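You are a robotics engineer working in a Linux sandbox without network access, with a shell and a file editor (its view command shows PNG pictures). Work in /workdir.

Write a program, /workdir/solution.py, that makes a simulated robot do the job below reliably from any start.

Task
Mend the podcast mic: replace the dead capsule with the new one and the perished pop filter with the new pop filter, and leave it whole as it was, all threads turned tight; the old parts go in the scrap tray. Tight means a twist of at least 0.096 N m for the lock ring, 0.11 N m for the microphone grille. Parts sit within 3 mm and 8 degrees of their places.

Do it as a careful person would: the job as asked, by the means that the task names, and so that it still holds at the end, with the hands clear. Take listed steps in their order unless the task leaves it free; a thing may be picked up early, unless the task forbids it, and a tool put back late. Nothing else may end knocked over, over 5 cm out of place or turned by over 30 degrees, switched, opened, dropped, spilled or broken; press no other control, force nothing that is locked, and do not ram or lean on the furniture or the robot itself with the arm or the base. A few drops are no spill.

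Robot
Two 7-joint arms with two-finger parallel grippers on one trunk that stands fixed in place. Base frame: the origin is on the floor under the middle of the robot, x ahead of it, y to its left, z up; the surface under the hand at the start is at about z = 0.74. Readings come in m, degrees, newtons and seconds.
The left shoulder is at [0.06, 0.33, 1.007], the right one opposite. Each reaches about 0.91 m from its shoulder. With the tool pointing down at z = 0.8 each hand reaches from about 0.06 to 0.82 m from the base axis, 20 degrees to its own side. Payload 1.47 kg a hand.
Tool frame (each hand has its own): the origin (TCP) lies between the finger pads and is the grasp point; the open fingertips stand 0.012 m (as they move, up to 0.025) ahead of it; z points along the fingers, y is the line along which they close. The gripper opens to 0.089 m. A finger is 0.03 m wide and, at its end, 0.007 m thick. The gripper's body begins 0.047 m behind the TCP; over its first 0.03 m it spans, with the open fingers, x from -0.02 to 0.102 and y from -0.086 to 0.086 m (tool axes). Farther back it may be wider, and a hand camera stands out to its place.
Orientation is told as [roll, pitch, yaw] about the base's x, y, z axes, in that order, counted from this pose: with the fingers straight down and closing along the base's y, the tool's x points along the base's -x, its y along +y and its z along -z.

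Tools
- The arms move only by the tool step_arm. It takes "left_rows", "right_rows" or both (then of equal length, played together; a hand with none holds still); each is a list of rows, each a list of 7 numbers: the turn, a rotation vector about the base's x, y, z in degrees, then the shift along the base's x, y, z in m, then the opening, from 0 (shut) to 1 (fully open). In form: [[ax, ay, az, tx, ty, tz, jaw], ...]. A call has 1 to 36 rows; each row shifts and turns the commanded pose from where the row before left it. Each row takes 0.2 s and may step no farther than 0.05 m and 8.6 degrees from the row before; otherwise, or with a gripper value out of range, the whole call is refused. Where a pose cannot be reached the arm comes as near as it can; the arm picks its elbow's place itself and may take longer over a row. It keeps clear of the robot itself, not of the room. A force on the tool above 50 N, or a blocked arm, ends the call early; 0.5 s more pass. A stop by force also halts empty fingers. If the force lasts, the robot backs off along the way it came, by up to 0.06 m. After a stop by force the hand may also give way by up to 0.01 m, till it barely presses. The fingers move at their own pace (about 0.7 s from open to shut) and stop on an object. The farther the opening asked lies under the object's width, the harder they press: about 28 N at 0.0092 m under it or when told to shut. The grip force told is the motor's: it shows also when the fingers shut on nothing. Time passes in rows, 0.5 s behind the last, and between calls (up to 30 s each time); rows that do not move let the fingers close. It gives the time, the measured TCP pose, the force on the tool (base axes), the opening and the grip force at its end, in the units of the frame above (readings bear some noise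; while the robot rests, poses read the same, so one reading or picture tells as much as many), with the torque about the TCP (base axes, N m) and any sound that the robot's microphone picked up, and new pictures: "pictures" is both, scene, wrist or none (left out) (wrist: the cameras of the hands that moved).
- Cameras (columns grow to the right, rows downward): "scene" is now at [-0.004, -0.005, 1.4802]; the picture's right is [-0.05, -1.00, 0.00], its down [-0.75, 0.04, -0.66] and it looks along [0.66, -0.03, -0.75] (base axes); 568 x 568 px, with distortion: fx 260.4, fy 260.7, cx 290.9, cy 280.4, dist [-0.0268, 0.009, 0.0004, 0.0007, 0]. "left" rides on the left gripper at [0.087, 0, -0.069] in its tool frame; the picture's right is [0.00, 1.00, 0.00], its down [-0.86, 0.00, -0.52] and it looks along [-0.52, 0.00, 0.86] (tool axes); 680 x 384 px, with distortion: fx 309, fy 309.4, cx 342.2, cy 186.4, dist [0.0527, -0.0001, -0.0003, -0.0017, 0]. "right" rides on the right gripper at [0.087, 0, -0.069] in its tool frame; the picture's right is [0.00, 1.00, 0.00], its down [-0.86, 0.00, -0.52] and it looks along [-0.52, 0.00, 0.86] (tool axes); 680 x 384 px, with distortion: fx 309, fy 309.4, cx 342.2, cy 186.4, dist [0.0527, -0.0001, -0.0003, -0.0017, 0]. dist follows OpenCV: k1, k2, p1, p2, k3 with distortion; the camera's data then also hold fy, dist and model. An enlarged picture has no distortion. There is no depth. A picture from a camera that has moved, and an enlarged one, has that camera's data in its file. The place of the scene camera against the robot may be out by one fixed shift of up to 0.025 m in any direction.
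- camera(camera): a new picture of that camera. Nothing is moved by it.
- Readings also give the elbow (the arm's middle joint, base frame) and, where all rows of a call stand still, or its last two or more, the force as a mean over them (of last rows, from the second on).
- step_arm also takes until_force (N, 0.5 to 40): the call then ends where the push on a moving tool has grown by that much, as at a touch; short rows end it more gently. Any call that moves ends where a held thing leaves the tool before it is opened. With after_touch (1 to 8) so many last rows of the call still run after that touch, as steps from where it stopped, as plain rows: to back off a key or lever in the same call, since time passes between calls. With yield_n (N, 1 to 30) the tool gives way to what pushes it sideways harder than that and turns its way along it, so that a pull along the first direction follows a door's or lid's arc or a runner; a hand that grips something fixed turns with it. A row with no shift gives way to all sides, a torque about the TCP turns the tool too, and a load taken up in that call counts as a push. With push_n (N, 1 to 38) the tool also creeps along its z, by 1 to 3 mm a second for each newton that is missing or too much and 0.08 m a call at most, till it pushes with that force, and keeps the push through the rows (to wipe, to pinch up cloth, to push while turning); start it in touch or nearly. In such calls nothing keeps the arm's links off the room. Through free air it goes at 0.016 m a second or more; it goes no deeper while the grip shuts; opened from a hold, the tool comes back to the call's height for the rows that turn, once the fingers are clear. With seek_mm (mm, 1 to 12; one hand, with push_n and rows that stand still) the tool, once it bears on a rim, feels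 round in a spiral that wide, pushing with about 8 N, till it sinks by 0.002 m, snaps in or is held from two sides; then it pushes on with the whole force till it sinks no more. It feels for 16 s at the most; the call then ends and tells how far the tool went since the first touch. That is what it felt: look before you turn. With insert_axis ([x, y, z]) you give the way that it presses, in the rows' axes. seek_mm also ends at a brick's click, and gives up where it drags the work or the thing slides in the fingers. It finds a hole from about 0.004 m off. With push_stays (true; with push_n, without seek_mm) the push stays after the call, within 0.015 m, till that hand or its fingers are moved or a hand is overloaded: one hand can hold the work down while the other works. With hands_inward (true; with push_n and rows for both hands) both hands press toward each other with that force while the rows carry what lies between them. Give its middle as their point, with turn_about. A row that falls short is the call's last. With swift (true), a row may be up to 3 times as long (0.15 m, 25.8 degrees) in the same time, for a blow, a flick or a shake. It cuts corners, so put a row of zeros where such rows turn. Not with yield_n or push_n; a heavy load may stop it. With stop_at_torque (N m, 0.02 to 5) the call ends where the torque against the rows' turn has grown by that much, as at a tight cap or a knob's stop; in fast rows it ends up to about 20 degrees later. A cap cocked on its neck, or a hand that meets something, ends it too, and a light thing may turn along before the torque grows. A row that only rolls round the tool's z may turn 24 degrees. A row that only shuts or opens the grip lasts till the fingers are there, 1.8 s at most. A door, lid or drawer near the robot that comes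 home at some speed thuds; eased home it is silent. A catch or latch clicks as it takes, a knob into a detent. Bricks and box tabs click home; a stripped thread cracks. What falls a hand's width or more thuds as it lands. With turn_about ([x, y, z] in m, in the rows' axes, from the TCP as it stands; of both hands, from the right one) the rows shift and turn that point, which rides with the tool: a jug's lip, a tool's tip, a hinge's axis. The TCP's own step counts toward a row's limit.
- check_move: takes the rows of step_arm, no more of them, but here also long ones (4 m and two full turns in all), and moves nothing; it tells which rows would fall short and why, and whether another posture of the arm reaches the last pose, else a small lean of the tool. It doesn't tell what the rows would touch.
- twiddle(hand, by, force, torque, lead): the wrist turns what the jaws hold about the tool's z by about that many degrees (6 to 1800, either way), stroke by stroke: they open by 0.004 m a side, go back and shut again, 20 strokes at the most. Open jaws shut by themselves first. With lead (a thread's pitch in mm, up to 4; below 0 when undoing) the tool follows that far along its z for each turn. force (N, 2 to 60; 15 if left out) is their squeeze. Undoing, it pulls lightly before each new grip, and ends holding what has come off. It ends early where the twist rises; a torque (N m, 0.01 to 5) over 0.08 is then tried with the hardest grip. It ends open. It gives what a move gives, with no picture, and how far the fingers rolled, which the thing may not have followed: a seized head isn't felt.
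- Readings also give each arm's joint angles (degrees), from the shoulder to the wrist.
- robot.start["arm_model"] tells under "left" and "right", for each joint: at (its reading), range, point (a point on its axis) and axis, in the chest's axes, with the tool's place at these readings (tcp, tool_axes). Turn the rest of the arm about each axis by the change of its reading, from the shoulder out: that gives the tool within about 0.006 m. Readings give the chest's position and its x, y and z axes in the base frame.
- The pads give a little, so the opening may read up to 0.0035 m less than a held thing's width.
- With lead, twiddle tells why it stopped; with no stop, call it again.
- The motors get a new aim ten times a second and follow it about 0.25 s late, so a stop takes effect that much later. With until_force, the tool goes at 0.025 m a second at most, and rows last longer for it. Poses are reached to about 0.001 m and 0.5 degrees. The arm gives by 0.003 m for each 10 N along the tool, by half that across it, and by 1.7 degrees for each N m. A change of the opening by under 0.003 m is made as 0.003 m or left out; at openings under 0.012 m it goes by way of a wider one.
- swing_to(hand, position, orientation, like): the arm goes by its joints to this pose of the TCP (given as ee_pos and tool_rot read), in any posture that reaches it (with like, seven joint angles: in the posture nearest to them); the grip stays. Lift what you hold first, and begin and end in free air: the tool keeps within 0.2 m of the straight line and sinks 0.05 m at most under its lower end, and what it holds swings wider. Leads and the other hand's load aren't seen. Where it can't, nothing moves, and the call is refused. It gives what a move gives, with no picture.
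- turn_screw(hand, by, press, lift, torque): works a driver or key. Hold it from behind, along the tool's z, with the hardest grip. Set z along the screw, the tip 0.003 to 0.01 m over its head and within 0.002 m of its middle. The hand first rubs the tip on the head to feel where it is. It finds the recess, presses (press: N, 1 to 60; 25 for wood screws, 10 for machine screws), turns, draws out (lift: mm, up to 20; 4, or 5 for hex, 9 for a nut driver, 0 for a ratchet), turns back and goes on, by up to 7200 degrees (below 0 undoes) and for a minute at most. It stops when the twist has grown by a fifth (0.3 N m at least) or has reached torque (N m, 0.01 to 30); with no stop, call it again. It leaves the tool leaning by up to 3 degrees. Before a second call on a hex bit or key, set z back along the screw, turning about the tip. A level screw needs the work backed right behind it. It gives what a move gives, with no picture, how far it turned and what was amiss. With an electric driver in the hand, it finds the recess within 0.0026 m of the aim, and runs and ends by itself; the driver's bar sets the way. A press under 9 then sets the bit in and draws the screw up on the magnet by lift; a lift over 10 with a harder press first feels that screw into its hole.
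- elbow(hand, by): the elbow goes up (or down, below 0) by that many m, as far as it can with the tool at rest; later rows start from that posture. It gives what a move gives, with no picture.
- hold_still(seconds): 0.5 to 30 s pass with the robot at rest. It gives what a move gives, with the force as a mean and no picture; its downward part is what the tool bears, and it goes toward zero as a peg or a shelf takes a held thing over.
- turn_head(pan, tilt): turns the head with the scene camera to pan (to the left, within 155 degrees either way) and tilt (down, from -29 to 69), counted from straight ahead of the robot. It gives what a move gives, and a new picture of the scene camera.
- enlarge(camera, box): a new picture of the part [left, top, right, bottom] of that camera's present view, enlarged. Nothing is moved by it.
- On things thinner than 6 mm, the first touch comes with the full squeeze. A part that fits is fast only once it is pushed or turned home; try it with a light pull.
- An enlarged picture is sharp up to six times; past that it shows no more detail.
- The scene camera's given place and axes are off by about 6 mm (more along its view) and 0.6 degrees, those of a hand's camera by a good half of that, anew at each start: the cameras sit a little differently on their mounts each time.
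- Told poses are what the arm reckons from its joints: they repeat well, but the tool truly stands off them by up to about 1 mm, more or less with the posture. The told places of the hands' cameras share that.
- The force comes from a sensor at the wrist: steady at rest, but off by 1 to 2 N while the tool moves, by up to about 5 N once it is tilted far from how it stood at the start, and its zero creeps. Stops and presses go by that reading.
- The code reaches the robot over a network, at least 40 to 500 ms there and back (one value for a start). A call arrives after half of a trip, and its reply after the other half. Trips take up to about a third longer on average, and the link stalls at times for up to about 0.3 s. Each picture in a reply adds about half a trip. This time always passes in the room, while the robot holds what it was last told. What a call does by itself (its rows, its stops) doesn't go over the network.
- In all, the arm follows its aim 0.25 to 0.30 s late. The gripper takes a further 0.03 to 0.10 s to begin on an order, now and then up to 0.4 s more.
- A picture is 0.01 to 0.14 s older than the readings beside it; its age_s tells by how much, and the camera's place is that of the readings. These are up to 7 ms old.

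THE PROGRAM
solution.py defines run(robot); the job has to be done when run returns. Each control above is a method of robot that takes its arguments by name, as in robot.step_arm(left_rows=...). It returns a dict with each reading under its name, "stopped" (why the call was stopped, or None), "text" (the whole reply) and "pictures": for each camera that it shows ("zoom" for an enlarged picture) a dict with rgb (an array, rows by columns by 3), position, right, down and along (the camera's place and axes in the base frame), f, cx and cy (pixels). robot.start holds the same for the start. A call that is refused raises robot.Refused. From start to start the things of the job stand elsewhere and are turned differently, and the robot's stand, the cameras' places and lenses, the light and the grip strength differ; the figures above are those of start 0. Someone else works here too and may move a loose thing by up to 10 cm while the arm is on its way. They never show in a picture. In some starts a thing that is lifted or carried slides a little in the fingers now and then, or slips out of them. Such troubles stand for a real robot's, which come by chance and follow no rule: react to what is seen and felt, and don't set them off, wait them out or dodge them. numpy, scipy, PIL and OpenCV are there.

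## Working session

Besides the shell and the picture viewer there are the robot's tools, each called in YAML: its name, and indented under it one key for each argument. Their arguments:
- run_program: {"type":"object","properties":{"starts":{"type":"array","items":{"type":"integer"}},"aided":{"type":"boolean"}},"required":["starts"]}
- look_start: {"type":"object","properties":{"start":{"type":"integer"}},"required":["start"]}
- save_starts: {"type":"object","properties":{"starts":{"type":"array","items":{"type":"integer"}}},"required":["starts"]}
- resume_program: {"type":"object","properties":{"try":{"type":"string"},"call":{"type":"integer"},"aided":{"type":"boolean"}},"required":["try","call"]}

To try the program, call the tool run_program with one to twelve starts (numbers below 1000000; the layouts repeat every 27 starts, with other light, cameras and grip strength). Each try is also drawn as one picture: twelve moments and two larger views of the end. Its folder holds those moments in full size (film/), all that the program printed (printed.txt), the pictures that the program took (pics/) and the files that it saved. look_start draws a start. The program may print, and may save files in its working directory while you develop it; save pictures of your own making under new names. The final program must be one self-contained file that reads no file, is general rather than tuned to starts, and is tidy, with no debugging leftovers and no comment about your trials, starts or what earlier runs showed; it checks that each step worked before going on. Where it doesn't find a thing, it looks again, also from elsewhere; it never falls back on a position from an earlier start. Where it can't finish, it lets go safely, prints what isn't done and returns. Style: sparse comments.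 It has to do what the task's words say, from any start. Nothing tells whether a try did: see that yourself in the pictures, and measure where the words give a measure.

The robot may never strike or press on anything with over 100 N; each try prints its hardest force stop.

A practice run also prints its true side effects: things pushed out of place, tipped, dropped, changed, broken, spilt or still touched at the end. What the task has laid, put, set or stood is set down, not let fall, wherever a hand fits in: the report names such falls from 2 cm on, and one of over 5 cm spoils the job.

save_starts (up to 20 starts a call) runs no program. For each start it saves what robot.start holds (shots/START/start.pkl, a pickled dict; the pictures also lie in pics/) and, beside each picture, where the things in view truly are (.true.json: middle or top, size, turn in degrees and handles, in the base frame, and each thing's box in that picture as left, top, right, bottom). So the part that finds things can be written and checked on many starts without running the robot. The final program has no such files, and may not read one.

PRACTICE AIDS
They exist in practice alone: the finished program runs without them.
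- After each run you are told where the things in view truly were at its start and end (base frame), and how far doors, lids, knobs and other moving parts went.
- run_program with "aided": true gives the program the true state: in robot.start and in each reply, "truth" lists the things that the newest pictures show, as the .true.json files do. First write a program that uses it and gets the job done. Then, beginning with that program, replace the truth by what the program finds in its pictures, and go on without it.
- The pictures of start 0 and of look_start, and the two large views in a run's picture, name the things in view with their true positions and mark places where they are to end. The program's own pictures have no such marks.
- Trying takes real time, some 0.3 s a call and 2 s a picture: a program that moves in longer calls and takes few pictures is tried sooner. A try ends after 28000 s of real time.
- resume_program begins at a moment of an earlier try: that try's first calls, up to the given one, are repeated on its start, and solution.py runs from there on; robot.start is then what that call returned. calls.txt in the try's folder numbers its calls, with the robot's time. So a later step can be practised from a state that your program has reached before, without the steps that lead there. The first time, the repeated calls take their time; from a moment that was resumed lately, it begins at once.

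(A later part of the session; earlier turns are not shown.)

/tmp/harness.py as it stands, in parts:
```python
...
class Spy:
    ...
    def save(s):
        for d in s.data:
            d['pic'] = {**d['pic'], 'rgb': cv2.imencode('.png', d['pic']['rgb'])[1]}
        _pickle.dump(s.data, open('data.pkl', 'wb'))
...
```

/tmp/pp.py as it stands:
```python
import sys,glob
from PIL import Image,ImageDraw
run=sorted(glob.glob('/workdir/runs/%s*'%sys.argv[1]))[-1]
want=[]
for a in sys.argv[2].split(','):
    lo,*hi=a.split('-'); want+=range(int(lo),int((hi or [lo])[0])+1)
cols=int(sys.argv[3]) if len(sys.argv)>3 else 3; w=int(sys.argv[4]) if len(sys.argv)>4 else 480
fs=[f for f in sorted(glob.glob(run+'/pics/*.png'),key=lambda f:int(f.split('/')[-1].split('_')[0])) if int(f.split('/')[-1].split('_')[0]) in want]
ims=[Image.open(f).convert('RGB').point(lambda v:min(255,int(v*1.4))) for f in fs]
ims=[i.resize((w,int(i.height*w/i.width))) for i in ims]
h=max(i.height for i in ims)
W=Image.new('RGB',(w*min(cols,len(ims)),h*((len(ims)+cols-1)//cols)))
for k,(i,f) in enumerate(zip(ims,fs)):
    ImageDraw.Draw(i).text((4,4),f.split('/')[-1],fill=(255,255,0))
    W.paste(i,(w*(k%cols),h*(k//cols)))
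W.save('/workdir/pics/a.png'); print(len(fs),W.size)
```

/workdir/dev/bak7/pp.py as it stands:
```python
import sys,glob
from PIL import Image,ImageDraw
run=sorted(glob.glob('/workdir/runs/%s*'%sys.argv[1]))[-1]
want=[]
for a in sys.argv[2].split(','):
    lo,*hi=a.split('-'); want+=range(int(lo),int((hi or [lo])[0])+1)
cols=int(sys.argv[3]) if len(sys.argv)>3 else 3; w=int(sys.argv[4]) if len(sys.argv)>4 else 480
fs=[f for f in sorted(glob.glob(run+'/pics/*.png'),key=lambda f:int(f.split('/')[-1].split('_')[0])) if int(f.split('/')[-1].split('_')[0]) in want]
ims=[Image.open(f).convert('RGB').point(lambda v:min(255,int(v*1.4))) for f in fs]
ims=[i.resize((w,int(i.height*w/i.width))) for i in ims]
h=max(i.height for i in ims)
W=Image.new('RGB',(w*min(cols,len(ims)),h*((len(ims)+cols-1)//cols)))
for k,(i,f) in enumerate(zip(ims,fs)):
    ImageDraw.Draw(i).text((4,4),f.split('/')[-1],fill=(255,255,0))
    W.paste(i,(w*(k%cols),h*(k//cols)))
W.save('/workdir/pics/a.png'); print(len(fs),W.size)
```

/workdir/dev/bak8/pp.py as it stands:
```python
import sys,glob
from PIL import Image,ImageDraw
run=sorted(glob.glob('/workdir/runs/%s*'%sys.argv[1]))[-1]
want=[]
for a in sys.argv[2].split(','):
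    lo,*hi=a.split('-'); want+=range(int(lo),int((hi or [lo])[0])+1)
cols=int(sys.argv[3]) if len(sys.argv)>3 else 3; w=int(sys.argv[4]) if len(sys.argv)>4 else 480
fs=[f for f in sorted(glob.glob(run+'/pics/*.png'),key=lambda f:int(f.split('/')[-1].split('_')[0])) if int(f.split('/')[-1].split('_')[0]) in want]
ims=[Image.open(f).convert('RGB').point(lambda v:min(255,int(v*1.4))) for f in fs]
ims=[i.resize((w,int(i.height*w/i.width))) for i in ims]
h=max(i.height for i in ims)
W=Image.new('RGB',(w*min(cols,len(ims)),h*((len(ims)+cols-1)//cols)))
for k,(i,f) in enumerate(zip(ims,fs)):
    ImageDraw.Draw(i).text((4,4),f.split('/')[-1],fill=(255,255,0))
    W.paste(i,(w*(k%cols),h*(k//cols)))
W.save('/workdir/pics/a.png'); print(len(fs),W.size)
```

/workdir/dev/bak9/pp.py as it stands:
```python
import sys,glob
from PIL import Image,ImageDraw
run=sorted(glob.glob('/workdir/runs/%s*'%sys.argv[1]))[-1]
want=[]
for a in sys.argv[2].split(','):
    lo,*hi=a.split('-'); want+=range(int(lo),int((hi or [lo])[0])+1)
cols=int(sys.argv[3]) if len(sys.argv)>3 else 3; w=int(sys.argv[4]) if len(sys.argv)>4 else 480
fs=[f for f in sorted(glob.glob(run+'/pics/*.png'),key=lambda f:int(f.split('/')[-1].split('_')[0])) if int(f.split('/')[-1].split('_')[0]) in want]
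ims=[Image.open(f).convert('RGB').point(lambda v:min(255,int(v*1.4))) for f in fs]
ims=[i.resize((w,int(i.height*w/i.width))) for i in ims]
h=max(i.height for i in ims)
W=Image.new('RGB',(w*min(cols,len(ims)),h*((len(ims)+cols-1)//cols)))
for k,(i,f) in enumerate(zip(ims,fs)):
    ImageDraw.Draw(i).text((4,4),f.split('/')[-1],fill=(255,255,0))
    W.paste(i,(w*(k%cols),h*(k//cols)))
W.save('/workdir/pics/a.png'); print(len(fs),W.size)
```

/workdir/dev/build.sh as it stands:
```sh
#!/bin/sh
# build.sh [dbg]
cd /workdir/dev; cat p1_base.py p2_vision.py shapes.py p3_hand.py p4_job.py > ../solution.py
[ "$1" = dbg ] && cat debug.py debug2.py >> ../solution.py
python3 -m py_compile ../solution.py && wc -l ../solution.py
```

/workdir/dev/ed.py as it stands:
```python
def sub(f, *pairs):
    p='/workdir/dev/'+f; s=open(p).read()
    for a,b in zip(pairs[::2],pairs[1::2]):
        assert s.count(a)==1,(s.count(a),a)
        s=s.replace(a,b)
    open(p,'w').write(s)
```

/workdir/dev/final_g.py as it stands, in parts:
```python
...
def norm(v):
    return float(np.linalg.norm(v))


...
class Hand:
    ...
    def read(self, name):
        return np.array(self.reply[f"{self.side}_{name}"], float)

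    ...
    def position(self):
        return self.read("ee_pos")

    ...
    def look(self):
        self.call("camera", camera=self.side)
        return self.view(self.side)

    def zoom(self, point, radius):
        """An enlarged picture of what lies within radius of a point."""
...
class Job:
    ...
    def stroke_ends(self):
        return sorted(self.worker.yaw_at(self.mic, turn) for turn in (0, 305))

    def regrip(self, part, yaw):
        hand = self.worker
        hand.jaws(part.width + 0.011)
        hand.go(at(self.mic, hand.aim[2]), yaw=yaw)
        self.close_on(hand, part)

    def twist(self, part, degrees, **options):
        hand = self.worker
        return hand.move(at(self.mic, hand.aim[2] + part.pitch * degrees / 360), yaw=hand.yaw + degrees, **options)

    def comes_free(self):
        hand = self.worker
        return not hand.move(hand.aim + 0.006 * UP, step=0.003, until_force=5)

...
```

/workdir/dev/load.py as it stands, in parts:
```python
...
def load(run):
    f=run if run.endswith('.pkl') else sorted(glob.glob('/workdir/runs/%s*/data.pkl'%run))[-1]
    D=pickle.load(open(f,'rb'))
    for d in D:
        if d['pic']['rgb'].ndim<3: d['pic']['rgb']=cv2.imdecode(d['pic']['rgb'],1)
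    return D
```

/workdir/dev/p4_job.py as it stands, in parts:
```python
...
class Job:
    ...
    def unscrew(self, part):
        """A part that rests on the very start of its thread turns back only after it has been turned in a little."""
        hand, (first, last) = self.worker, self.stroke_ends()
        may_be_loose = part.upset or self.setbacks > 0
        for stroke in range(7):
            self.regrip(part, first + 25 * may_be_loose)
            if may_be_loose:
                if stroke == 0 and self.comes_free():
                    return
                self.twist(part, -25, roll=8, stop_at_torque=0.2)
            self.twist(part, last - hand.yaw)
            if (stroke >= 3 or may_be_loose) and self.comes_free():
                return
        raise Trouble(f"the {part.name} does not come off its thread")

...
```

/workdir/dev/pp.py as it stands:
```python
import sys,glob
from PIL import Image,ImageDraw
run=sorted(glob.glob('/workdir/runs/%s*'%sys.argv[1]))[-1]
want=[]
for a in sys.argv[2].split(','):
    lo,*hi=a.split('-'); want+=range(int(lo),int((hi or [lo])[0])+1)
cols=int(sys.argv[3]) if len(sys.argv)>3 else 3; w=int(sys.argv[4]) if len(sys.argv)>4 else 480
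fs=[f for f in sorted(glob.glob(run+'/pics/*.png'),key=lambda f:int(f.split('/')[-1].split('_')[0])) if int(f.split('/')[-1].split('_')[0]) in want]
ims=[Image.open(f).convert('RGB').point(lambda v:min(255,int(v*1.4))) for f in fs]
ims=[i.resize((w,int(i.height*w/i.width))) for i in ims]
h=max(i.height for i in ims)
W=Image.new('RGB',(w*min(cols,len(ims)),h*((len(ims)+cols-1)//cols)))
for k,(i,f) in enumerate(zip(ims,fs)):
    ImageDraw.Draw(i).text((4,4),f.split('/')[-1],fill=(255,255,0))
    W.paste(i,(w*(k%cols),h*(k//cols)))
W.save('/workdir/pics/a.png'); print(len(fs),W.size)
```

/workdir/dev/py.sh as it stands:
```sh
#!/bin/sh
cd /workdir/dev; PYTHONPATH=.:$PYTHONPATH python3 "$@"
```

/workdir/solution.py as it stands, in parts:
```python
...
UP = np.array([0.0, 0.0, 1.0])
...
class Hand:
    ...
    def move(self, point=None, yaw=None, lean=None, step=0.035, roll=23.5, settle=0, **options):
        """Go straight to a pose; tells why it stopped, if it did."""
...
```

View /workdir/runs/092_start1745/film.png

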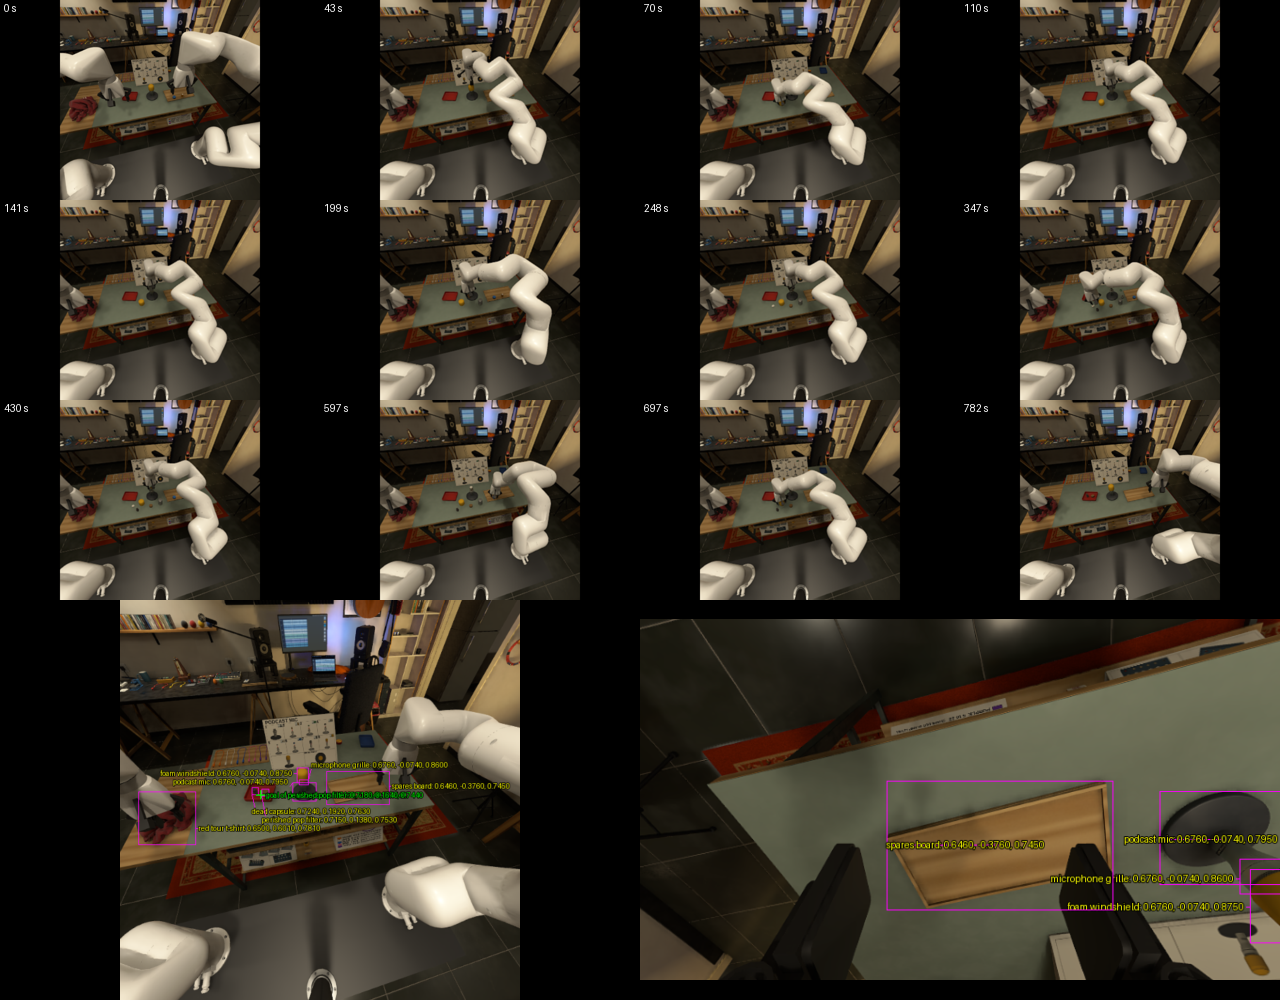

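```bash
cd /workdir/dev; python3 - <<'E'
import glob,os,json
from PIL import Image,ImageDraw
runs=['088_start1412','088_start1523','088_start1636','092_start1745','092_start1861','092_start1976','092_start2088']
W=Image.new('RGB',(4*400,7*226))
for r,run in enumerate(runs):
    fs=sorted(glob.glob(f'/workdir/runs/{run}/pics/*zoom.png'),key=lambda f:int(os.path.basename(f).split('_')[0]))
    sel=[]
    for f in fs:
        d=json.load(open(f[:-3]+'json')); sel.append(f)
    # the last pictures taken over the mic
    mic={'088_start1412':(.652,-.097),'088_start1523':(.591,.016),'088_start1636':(.525,-.063),'092_start1745':(.675,-.074),'092_start1861':(.634,.008),'092_start1976':(.494,.044),'092_start2088':(.574,-.108)}[run]
    import numpy as np
    over=[]
    for f in fs:
        d=json.load(open(f[:-3]+'json')); p=np.array(d['position']); a=np.array(d['along']); h=a[:2]/np.linalg.norm(a[:2])
        if np.linalg.norm(p[:2]+0.087*h-mic)<0.012: over.append(f)
    for c,f in enumerate([over[-10],over[-7],over[-4],over[-1]]):
        i=Image.open(f).convert('RGB').point(lambda v:min(255,int(v*1.3))).resize((400,226)); ImageDraw.Draw(i).text((4,4),run[4:]+' '+os.path.basename(f),fill=(255,255,0)); W.paste(i,(400*c,226*r))
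W.save('/workdir/pics/b.png')
E
./py.sh pp.py 092_start1745 55-150 5 380; sed -n 50,125p ../runs/092_start1745/calls.txt | tr '\n' ';'
```

```text
13 (1900, 645)
50 76.3 s enlarge;51 79.8 s step_arm;52 80.9 s step_arm;53 84.1 s step_arm;54 85.4 s step_arm;55 88.8 s step_arm;56 89.9 s step_arm;57 93.2 s step_arm;58 94.8 s step_arm;59 98.2 s step_arm;60 99.3 s step_arm;61 102.6 s step_arm;62 103.6 s step_arm;63 107.9 s step_arm;64 109.8 s step_arm;65 113.0 s step_arm;66 114.8 s step_arm;67 118.3 s step_arm;68 119.5 s step_arm;69 122.2 s step_arm;70 123.6 s step_arm;71 124.5 s step_arm;72 125.7 s step_arm;73 126.8 s step_arm;74 126.9 s enlarge;75 130.3 s step_arm;76 132.1 s step_arm;77 133.2 s step_arm;78 134.7 s step_arm;79 135.9 s step_arm;80 136.0 s enlarge;81 139.5 s step_arm;82 140.6 s step_arm;83 143.7 s step_arm;84 145.3 s step_arm;85 146.7 s step_arm;86 148.4 s step_arm;87 152.2 s step_arm;88 153.5 s step_arm;89 154.6 s step_arm;90 158.1 s step_arm;91 159.1 s step_arm;92 160.6 s step_arm;93 163.9 s step_arm;94 165.2 s step_arm;95 168.0 s step_arm;96 169.1 s step_arm;97 169.2 s enlarge;98 171.7 s step_arm;99 171.8 s camera;100 172.1 s enlarge;101 173.9 s step_arm;102 178.0 s step_arm;103 179.1 s step_arm;104 180.6 s step_arm;105 180.7 s enlarge;106 184.4 s step_arm;107 186.4 s step_arm;108 186.6 s enlarge;109 189.0 s step_arm;110 190.9 s step_arm;111 192.3 s step_arm;112 194.1 s step_arm;113 195.6 s step_arm;114 196.6 s step_arm;115 196.9 s enlarge;116 199.4 s step_arm;117 199.6 s camera;118 199.9 s enlarge;119 201.5 s step_arm;120 206.0 s step_arm;121 207.1 s step_arm;122 208.6 s step_arm;123 208.7 s enlarge;124 210.4 s step_arm;125 212.4 s step_arm;
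```

View /workdir/pics/b.png

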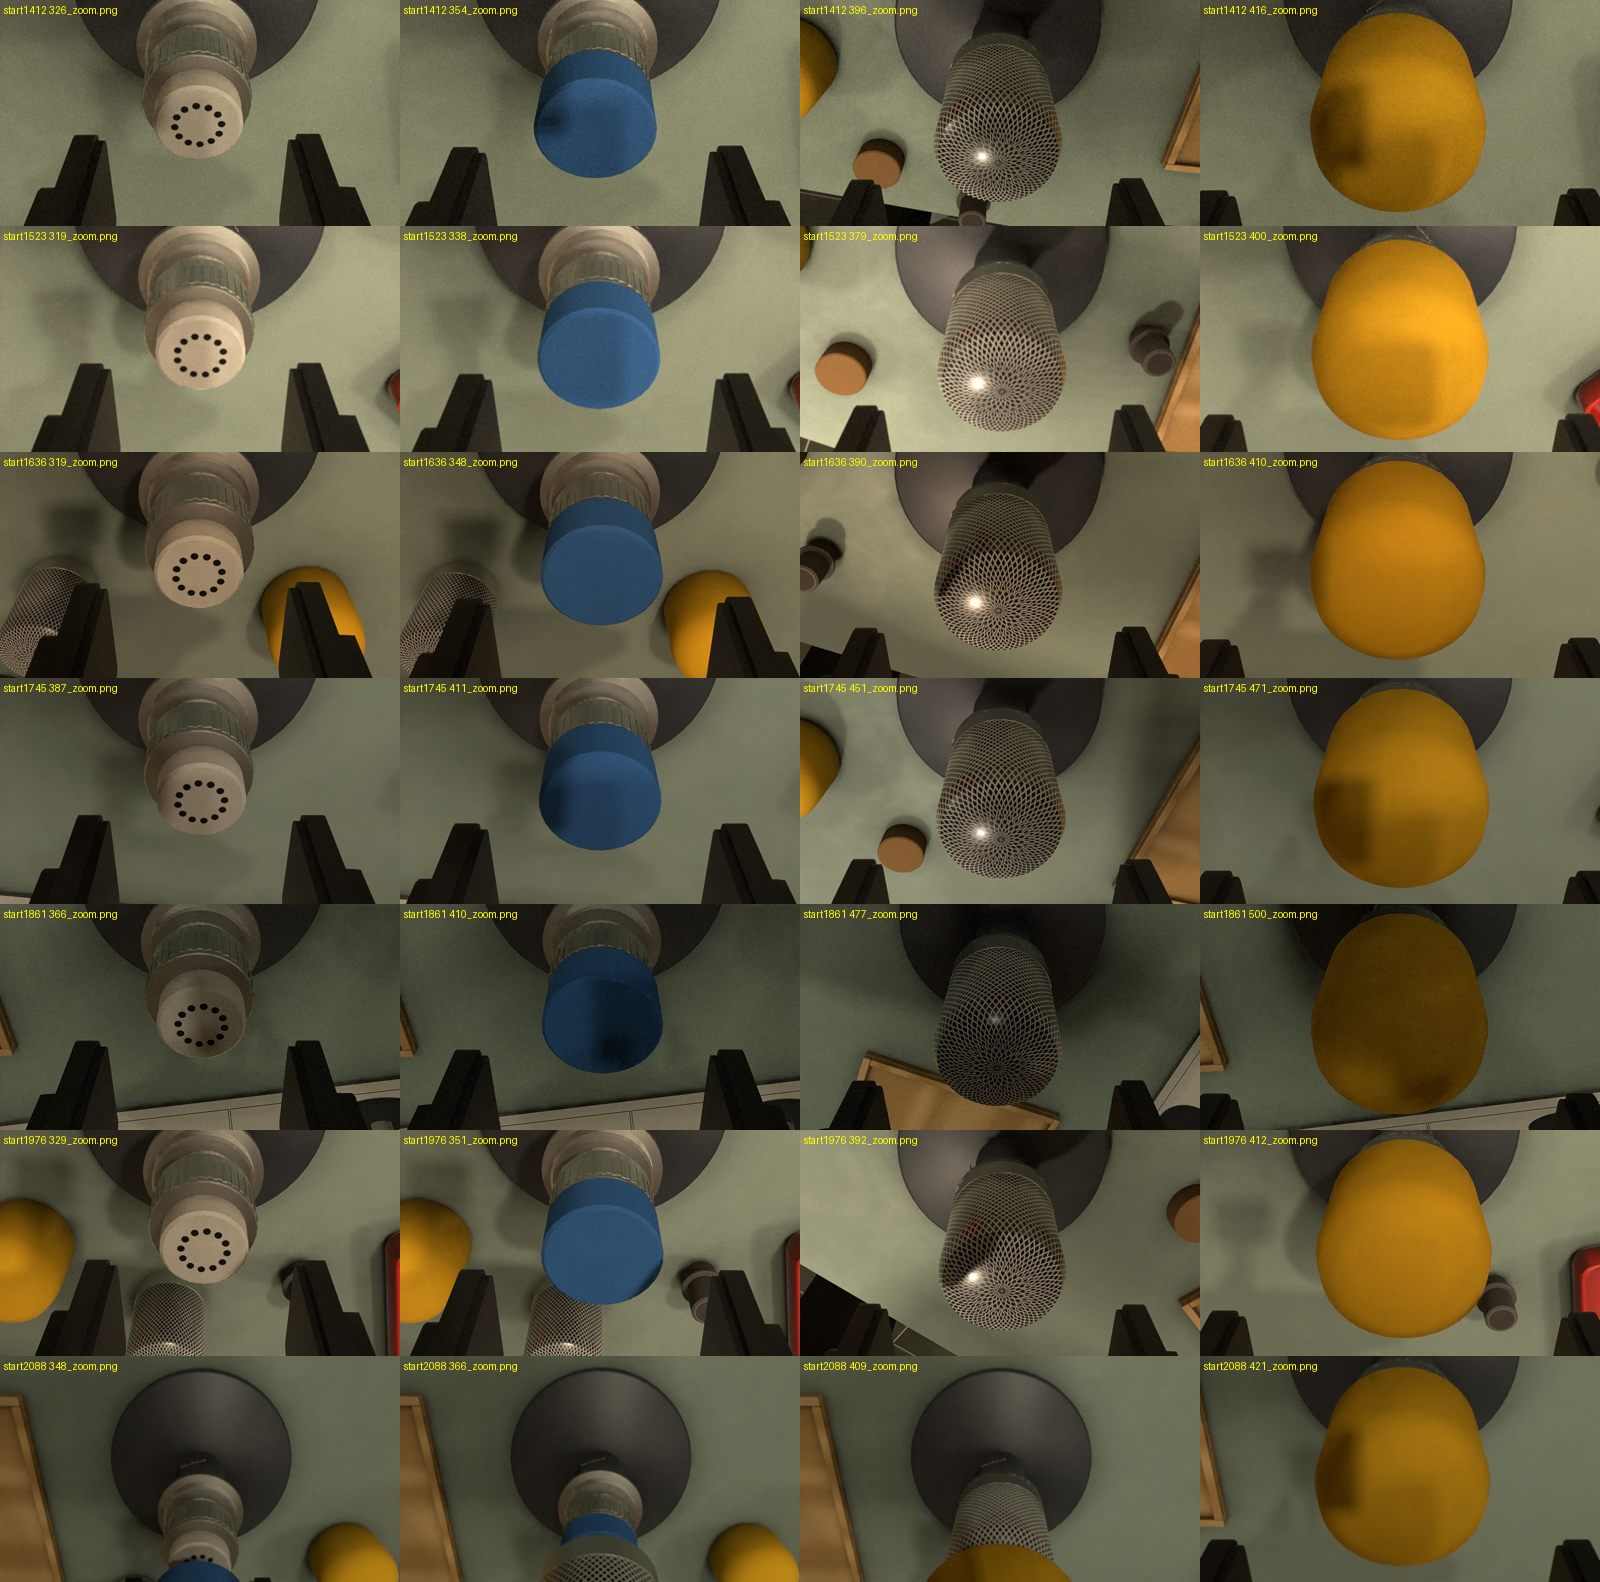

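View /workdir/pics/a.png

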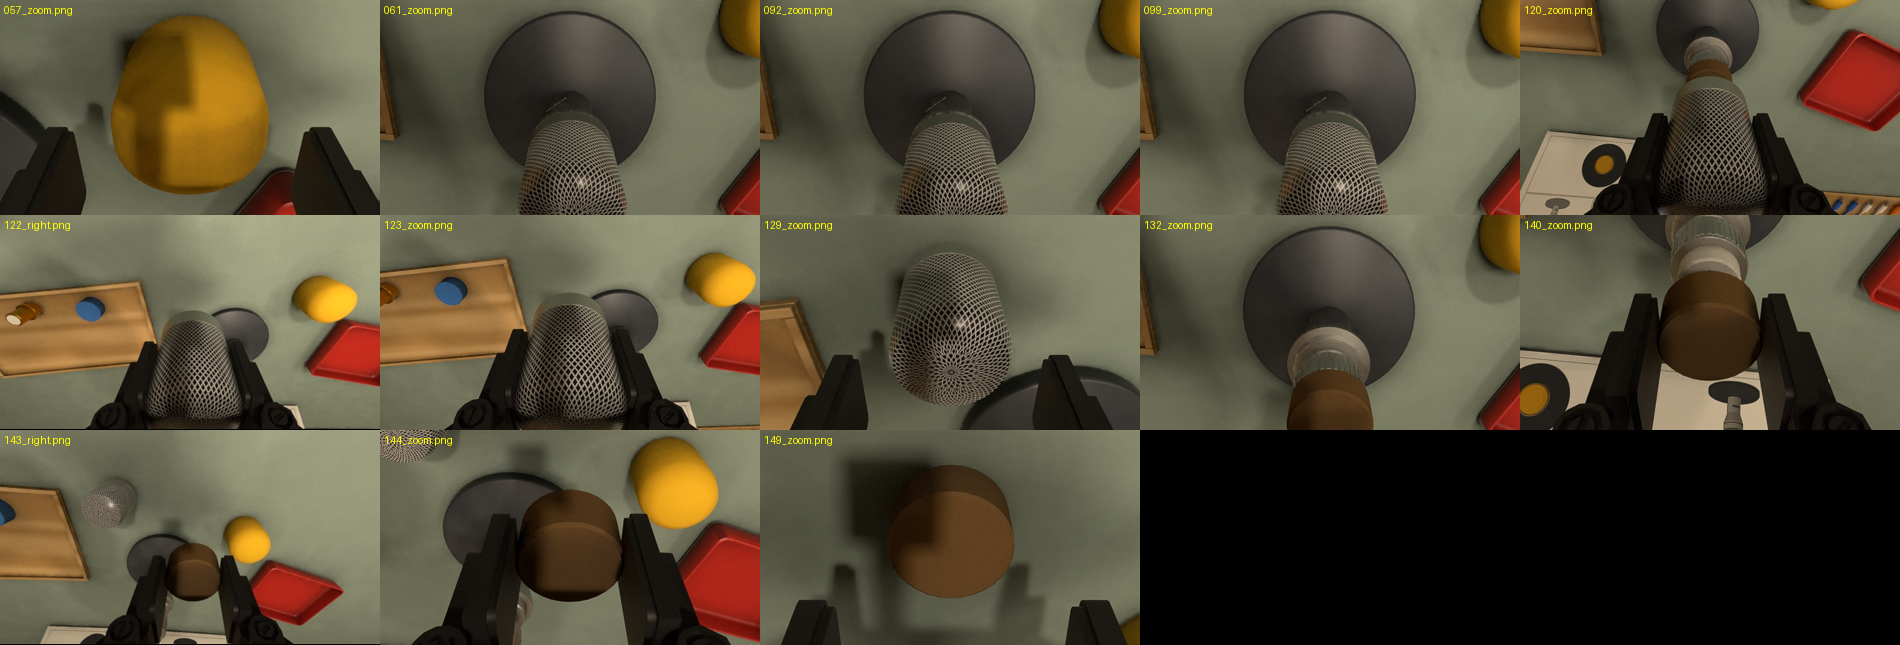

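```bash
cd /workdir/dev; cp final_g.py ../solution.py; cat >> ../solution.py <<'E'
def run(robot):
    j = Job(robot); h = j.worker = j.right; p = j.grille; h.opening = p.squeeze; j.mic = h.position[:2].copy()
    first, last = j.stroke_ends()
    def log(tag, r=None): print(tag, r, 'yaw %.1f' % h.yaw, 'z %.4f' % h.position[2], 'F', h.read('ft_force'), 'M', h.read('moment'), flush=True)
    log('start', (first, last))
    log('free', j.comes_free())
    log('in', j.twist(p, -25, roll=8, stop_at_torque=0.2))
    for k in range(4):
        r = j.twist(p, 100, roll=8, stop_at_torque=0.3); log('back', r)
        if not r:
            r = j.twist(p, last - h.yaw, stop_at_torque=0.3); log('rest', r)
            if not r:
                f = j.comes_free(); log('free', f)
                if f: break
        j.regrip(p, first + 90); log('regrip')
        log('in', j.twist(p, -90, roll=8, stop_at_torque=0.2))
    h.look()
E
python3 -m py_compile ../solution.py
```

```text
(no output)
```

resume_program:
  try: "092_start1745"
  call: 84

```text
start 1745: the program ran to its end; ended at 156 s after 8 calls; force stops 0; side effects: mc grille is still touched; picture: runs/093_start1745/film.png
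truly, at the start (base frame, m): podcast mic middle [0.675, -0.074, 0.795], turned -47.0 degrees; new capsule middle [0.589, -0.396, 0.765], turned 101.0 degrees; new pop filter middle [0.592, -0.305, 0.755], turned 11.0 degrees; foam windshield middle [0.675, -0.074, 0.875], turned -47.0 degrees; microphone grille middle [0.675, -0.074, 0.86], turned -47.0 degrees; scrap top [0.718, 0.164, 0.744], turned -105.0 degrees
truly, at the end (base frame, m): podcast mic middle [0.675, -0.074, 0.795], turned -47.0 degrees; foam windshield middle [0.592, 0.048, 0.768], turned -41.0 degrees; microphone grille middle [0.675, -0.074, 0.87], turned 2.0 degrees; scrap top [0.718, 0.164, 0.744], turned -105.0 degrees; scrap tray middle [0.718, 0.164, 0.752], turned -105.0 degrees; microphone leaflet middle [0.979, -0.118, 0.873], turned -91.0 degrees; spares board middle [0.646, -0.376, 0.745], turned -87.0 degrees; red tour t-shirt middle [0.65, 0.601, 0.781], its own corners (two of the hem, then the upper outer ends) [[0.514, 0.645, 0.742], [0.65, 0.619, 0.741], [0.564, 0.524, 0.743], [0.58, 0.679, 0.741]], the middle of its top edge [0.789, 0.592, 0.749], 13% lying open
start (-297.4217624143413, 7.578237585658709) yaw -272.5 z 0.8734 F [-0.4 -0.3  0. ] M [ 0.04 -0.04 -0.01]
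free False yaw -272.5 z 0.8733 F [-0.9 -0.1  0.3] M [ 0.05  0.01 -0.02]
in None yaw -297.5 z 0.8733 F [-0.2 -0.1  0.3] M [ 0.05 -0.05  0.  ]
back None yaw -197.5 z 0.8733 F [-0.2 -0.1  0.2] M [ 0.04 -0.02 -0.01]
rest None yaw 7.6 z 0.8744 F [ 0.2 -0.2  0. ] M [ 0.01  0.01 -0.02]
free True yaw 7.6 z 0.8803 F [-0.2  0.1 -0.6] M [-0.01 -0.05 -0.02]
```

```bash
cd /workdir/dev; cp ../solution.py /tmp/exp_last.py; cp final_g.py ../solution.py
```

```text
(no output)
```

```bash
cd /workdir/dev; cp final_g.py ../solution.py; cat >> ../solution.py <<'E'
def run(robot):
    j = Job(robot); h = j.worker = j.right; p = j.grille; h.opening = p.squeeze; j.mic = h.position[:2].copy()
    first, last = j.stroke_ends()
    def log(tag, r=None): print(tag, r, 'yaw %.1f' % h.yaw, 'z %.4f' % h.position[2], 'F', h.read('ft_force'), 'M', h.read('moment'), flush=True)
    log('free', j.comes_free())
    log('in', j.twist(p, -25, roll=8, stop_at_torque=0.2))
    log('back', j.twist(p, last - h.yaw))
    log('free', j.comes_free())
E
python3 -m py_compile ../solution.py
```

```text
(no output)
```

resume_program:
  try: "092_start1745"
  call: 84

```text
start 1745: the program ran to its end; ended at 154 s after 6 calls; force stops 0; side effects: mc grille is still touched; picture: runs/094_start1745/film.png
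truly, at the start (base frame, m): podcast mic middle [0.675, -0.074, 0.795], turned -47.0 degrees; new capsule middle [0.589, -0.396, 0.765], turned 101.0 degrees; new pop filter middle [0.592, -0.305, 0.755], turned 11.0 degrees; foam windshield middle [0.675, -0.074, 0.875], turned -47.0 degrees; microphone grille middle [0.675, -0.074, 0.86], turned -47.0 degrees; scrap top [0.718, 0.164, 0.744], turned -105.0 degrees
truly, at the end (base frame, m): podcast mic middle [0.675, -0.074, 0.795], turned -47.0 degrees; foam windshield middle [0.592, 0.048, 0.768], turned -41.0 degrees; microphone grille middle [0.675, -0.074, 0.87], turned 2.0 degrees; scrap top [0.718, 0.164, 0.744], turned -105.0 degrees; scrap tray middle [0.718, 0.164, 0.752], turned -105.0 degrees; microphone leaflet middle [0.979, -0.118, 0.873], turned -91.0 degrees; spares board middle [0.646, -0.376, 0.745], turned -87.0 degrees; red tour t-shirt middle [0.65, 0.601, 0.781], its own corners (two of the hem, then the upper outer ends) [[0.514, 0.645, 0.742], [0.65, 0.619, 0.741], [0.564, 0.524, 0.743], [0.58, 0.679, 0.741]], the middle of its top edge [0.789, 0.592, 0.749], 13% lying open
free False yaw -272.5 z 0.8733 F [-0.9 -0.1  0.3] M [ 0.05  0.01 -0.02]
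in None yaw -297.5 z 0.8733 F [-0.2 -0.1  0.3] M [ 0.05 -0.05  0.  ]
back None yaw 7.6 z 0.8741 F [-0.4 -0.1  0.1] M [ 0.03 -0.07  0.  ]
free True yaw 7.6 z 0.8801 F [-0.3 -0.3 -0.4] M [ 0.05 -0.06 -0.01]
```

```bash
cd /workdir/dev; cp final_g.py ../solution.py
```

```text
(no output)
```

```bash
cd /workdir/dev; cp final_g.py ../solution.py; cat >> ../solution.py <<'E'
def run(robot):
    j = Job(robot); h = j.worker = j.right; p = j.grille; h.opening = p.squeeze; j.mic = h.position[:2].copy()
    first, last = j.stroke_ends()
    def log(tag, r=None): print(tag, r, 'yaw %.1f' % h.yaw, 'z %.4f' % h.position[2], 'F', h.read('ft_force'), 'M', h.read('moment'), flush=True)
    print([t for t in h.reply.get('truth', []) if 'podcast' in str(t)])
    log('start')
    log('in', j.twist(p, -25, roll=8, stop_at_torque=0.2))
    for k in range(3):
        r = j.twist(p, 100, roll=8, stop_at_torque=0.3); log('back', r)
        if not r:
            r = j.twist(p, last - h.yaw, stop_at_torque=0.3); log('rest', r)
        f = j.comes_free(); log('free', f)
        if f: break
        j.regrip(p, first + 25); log('regrip')
        log('in', j.twist(p, -25, roll=8, stop_at_torque=0.2))
E
python3 -m py_compile ../solution.py
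```

```text
(no output)
```

resume_program:
  try: "092_start1745"
  call: 91
  aided: true

```text
start 1745: the program ran to its end; ended at 168 s after 6 calls; force stops 0; side effects: mc grille is still touched; picture: runs/095_start1745/film.png
truly, at the start (base frame, m): podcast mic middle [0.675, -0.074, 0.795], turned -47.0 degrees; new capsule middle [0.589, -0.396, 0.765], turned 101.0 degrees; new pop filter middle [0.592, -0.305, 0.755], turned 11.0 degrees; foam windshield middle [0.675, -0.074, 0.875], turned -47.0 degrees; microphone grille middle [0.675, -0.074, 0.86], turned -47.0 degrees; scrap top [0.718, 0.164, 0.744], turned -105.0 degrees
truly, at the end (base frame, m): podcast mic middle [0.676, -0.074, 0.795], turned -18.0 degrees; foam windshield middle [0.592, 0.048, 0.768], turned -41.0 degrees; microphone grille middle [0.674, -0.073, 0.87], turned 17.0 degrees; scrap top [0.718, 0.164, 0.744], turned -105.0 degrees; scrap tray middle [0.718, 0.164, 0.752], turned -105.0 degrees; microphone leaflet middle [0.979, -0.118, 0.873], turned -91.0 degrees; spares board middle [0.646, -0.376, 0.745], turned -87.0 degrees; red tour t-shirt middle [0.65, 0.601, 0.781], its own corners (two of the hem, then the upper outer ends) [[0.514, 0.645, 0.742], [0.65, 0.619, 0.741], [0.564, 0.524, 0.743], [0.58, 0.679, 0.741]], the middle of its top edge [0.789, 0.592, 0.749], 13% lying open
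[{'name': 'podcast mic', 'centre': [0.676, -0.074, 0.795], 'size': [0.132, 0.132, 0.11], 'yaw': -18.0, 'tilt': 0, 'foot_top_z': [0.74, 0.85]}]
start None yaw -272.4 z 0.8742 F [-1.7 -0.5  0.2] M [-0.02 -0.26 -0.05]
in None yaw -297.4 z 0.8741 F [ 3.6 -0.2  0.1] M [0.04 0.03 0.01]
back None yaw -197.4 z 0.8742 F [-0.1 -0.4 -0.5] M [0.03 0.04 0.  ]
rest None yaw 7.6 z 0.8758 F [ 2.  -2.2  0.1] M [-0.03 -0.11 -0.02]
free True yaw 7.6 z 0.8808 F [ 0.  -0.3 -0.5] M [ 0.03  0.   -0.01]
```

```bash
cd /workdir/dev; cp final_g.py ../solution.py
```

```text
(no output)
```

```bash
cd /workdir/dev; cat > /tmp/e.py <<'E'
from ed import sub
sub('p4_job.py', '''            self.twist(part, last - hand.yaw)
''', '''            gently = {"roll": 8, "stop_at_torque": 0.3} if may_be_loose and stroke < 2 else {}
            self.twist(part, last - hand.yaw, **gently)
''')
E
./py.sh /tmp/e.py && ./build.sh && cp ../solution.py final_h.py; cat >> ../solution.py <<'E'
def run(robot):
    j = Job(robot); h = j.worker = j.right; p = j.grille; h.opening = p.squeeze; j.mic = h.position[:2].copy()
    first, last = j.stroke_ends(); p.upset = True
    twist = j.twist
    def logged(*a, **k):
        r = twist(*a, **k); print(a[1], k, r, 'yaw %.1f' % h.yaw, 'z %.4f' % h.position[2], 'M', h.read('moment'), flush=True); return r
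    j.twist = logged
    j.twist(p, last - h.yaw, roll=8, stop_at_torque=0.3)
    if not j.comes_free():
        print('not free'); j.unscrew(p)
    print('free', h.position)
E
python3 -m py_compile ../solution.py
```

```text
1620 ../solution.py
```

resume_program:
  try: "092_start1745"
  call: 86

```text
start 1745: the program ran to its end; ended at 160 s after 5 calls; force stops 0; side effects: mc grille is still touched; picture: runs/096_start1745/film.png
truly, at the start (base frame, m): podcast mic middle [0.675, -0.074, 0.795], turned -47.0 degrees; new capsule middle [0.589, -0.396, 0.765], turned 101.0 degrees; new pop filter middle [0.592, -0.305, 0.755], turned 11.0 degrees; foam windshield middle [0.675, -0.074, 0.875], turned -47.0 degrees; microphone grille middle [0.675, -0.074, 0.86], turned -47.0 degrees; scrap top [0.718, 0.164, 0.744], turned -105.0 degrees
truly, at the end (base frame, m): podcast mic middle [0.674, -0.073, 0.795], turned -45.0 degrees; foam windshield middle [0.592, 0.048, 0.768], turned -41.0 degrees; microphone grille middle [0.674, -0.073, 0.869], turned 70.0 degrees; scrap top [0.718, 0.164, 0.744], turned -105.0 degrees; scrap tray middle [0.718, 0.164, 0.752], turned -105.0 degrees; microphone leaflet middle [0.979, -0.118, 0.873], turned -91.0 degrees; spares board middle [0.646, -0.376, 0.745], turned -87.0 degrees; red tour t-shirt middle [0.65, 0.601, 0.781], its own corners (two of the hem, then the upper outer ends) [[0.514, 0.645, 0.742], [0.65, 0.619, 0.741], [0.564, 0.524, 0.743], [0.58, 0.679, 0.741]], the middle of its top edge [0.789, 0.592, 0.749], 13% lying open
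304.8782375856587 {'roll': 8, 'stop_at_torque': 0.3} None yaw 7.6 z 0.8739 M [ 0.03 -0.04 -0.4 ]
free [ 0.6753 -0.0734  0.8795]
```

```bash
cd /workdir/dev; cp final_g.py ../solution.py
```

```text
(no output)
```

```bash
cd /workdir/dev; cp final_h.py ../solution.py; cat >> ../solution.py <<'E'
def run(robot):
    j = Job(robot); h = j.worker = j.right; p = j.grille; h.opening = p.squeeze; j.mic = h.position[:2].copy()
    p.upset = True
    twist = j.twist
    def logged(*a, **k):
        r = twist(*a, **k); print(a[1], k, r, 'yaw %.1f' % h.yaw, 'z %.4f' % h.position[2], 'M', h.read('moment'), flush=True); return r
    j.twist = logged
    j.unscrew(p)
    print(h.move(h.aim + 0.03 * UP, step=0.005, until_force=8), h.position, h.gap)
E
python3 -m py_compile ../solution.py
```

```text
(no output)
```

resume_program:
  try: "092_start1745"
  call: 86

```text
start 1745: the program ran to its end; ended at 168 s after 11 calls; force stops 0; side effects: mc grille is still touched; picture: runs/097_start1745/film.png
truly, at the start (base frame, m): podcast mic middle [0.675, -0.074, 0.795], turned -47.0 degrees; new capsule middle [0.589, -0.396, 0.765], turned 101.0 degrees; new pop filter middle [0.592, -0.305, 0.755], turned 11.0 degrees; foam windshield middle [0.675, -0.074, 0.875], turned -47.0 degrees; microphone grille middle [0.675, -0.074, 0.86], turned -47.0 degrees; scrap top [0.718, 0.164, 0.744], turned -105.0 degrees
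truly, at the end (base frame, m): podcast mic middle [0.675, -0.074, 0.795], turned -47.0 degrees; new pop filter middle [0.592, -0.305, 0.755], turned 11.0 degrees; foam windshield middle [0.592, 0.048, 0.768], turned -41.0 degrees; lock ring middle [0.675, -0.074, 0.855], turned -47.0 degrees; microphone grille middle [0.675, -0.074, 0.9], turned -23.0 degrees; scrap top [0.718, 0.164, 0.744], turned -105.0 degrees; scrap tray middle [0.718, 0.164, 0.752], turned -105.0 degrees; microphone leaflet middle [0.979, -0.118, 0.873], turned -91.0 degrees; spares board middle [0.646, -0.376, 0.745], turned -87.0 degrees; red tour t-shirt middle [0.65, 0.601, 0.781], its own corners (two of the hem, then the upper outer ends) [[0.514, 0.645, 0.742], [0.65, 0.619, 0.741], [0.564, 0.524, 0.743], [0.58, 0.679, 0.741]], the middle of its top edge [0.789, 0.592, 0.749], 13% lying open
-25 {'roll': 8, 'stop_at_torque': 0.2} stopped in row 3 (right hand): the torque grew by the amount asked; the commanded pose is now the measured one yaw -273.0 z 0.8739 M [-0.06 -0.03  0.  ]
280.5782375856587 {'roll': 8, 'stop_at_torque': 0.3} None yaw 7.6 z 0.8752 M [ 0.01 -0.08 -0.01]
None [ 0.676  -0.0737  0.9118] 0.0465
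```

```bash
cd /workdir/dev; cp final_g.py ../solution.py
```

```text
(no output)
```

```bash
cd /workdir; cp dev/final_h.py solution.py; python3 -m py_compile solution.py && python3 -c "import solution; print(callable(solution.run))"; diff dev/final_g.py solution.py; awk 'length>120' solution.py | wc -l; grep -c "truth\|SPY\|pickle\|open(" solution.py; grep -c "^def run" solution.py
```

```text
True
1420c1420,1421
<             self.twist(part, last - hand.yaw)
---
>             gently = {"roll": 8, "stop_at_torque": 0.3} if may_be_loose and stroke < 2 else {}
>             self.twist(part, last - hand.yaw, **gently)
0
0
1
```

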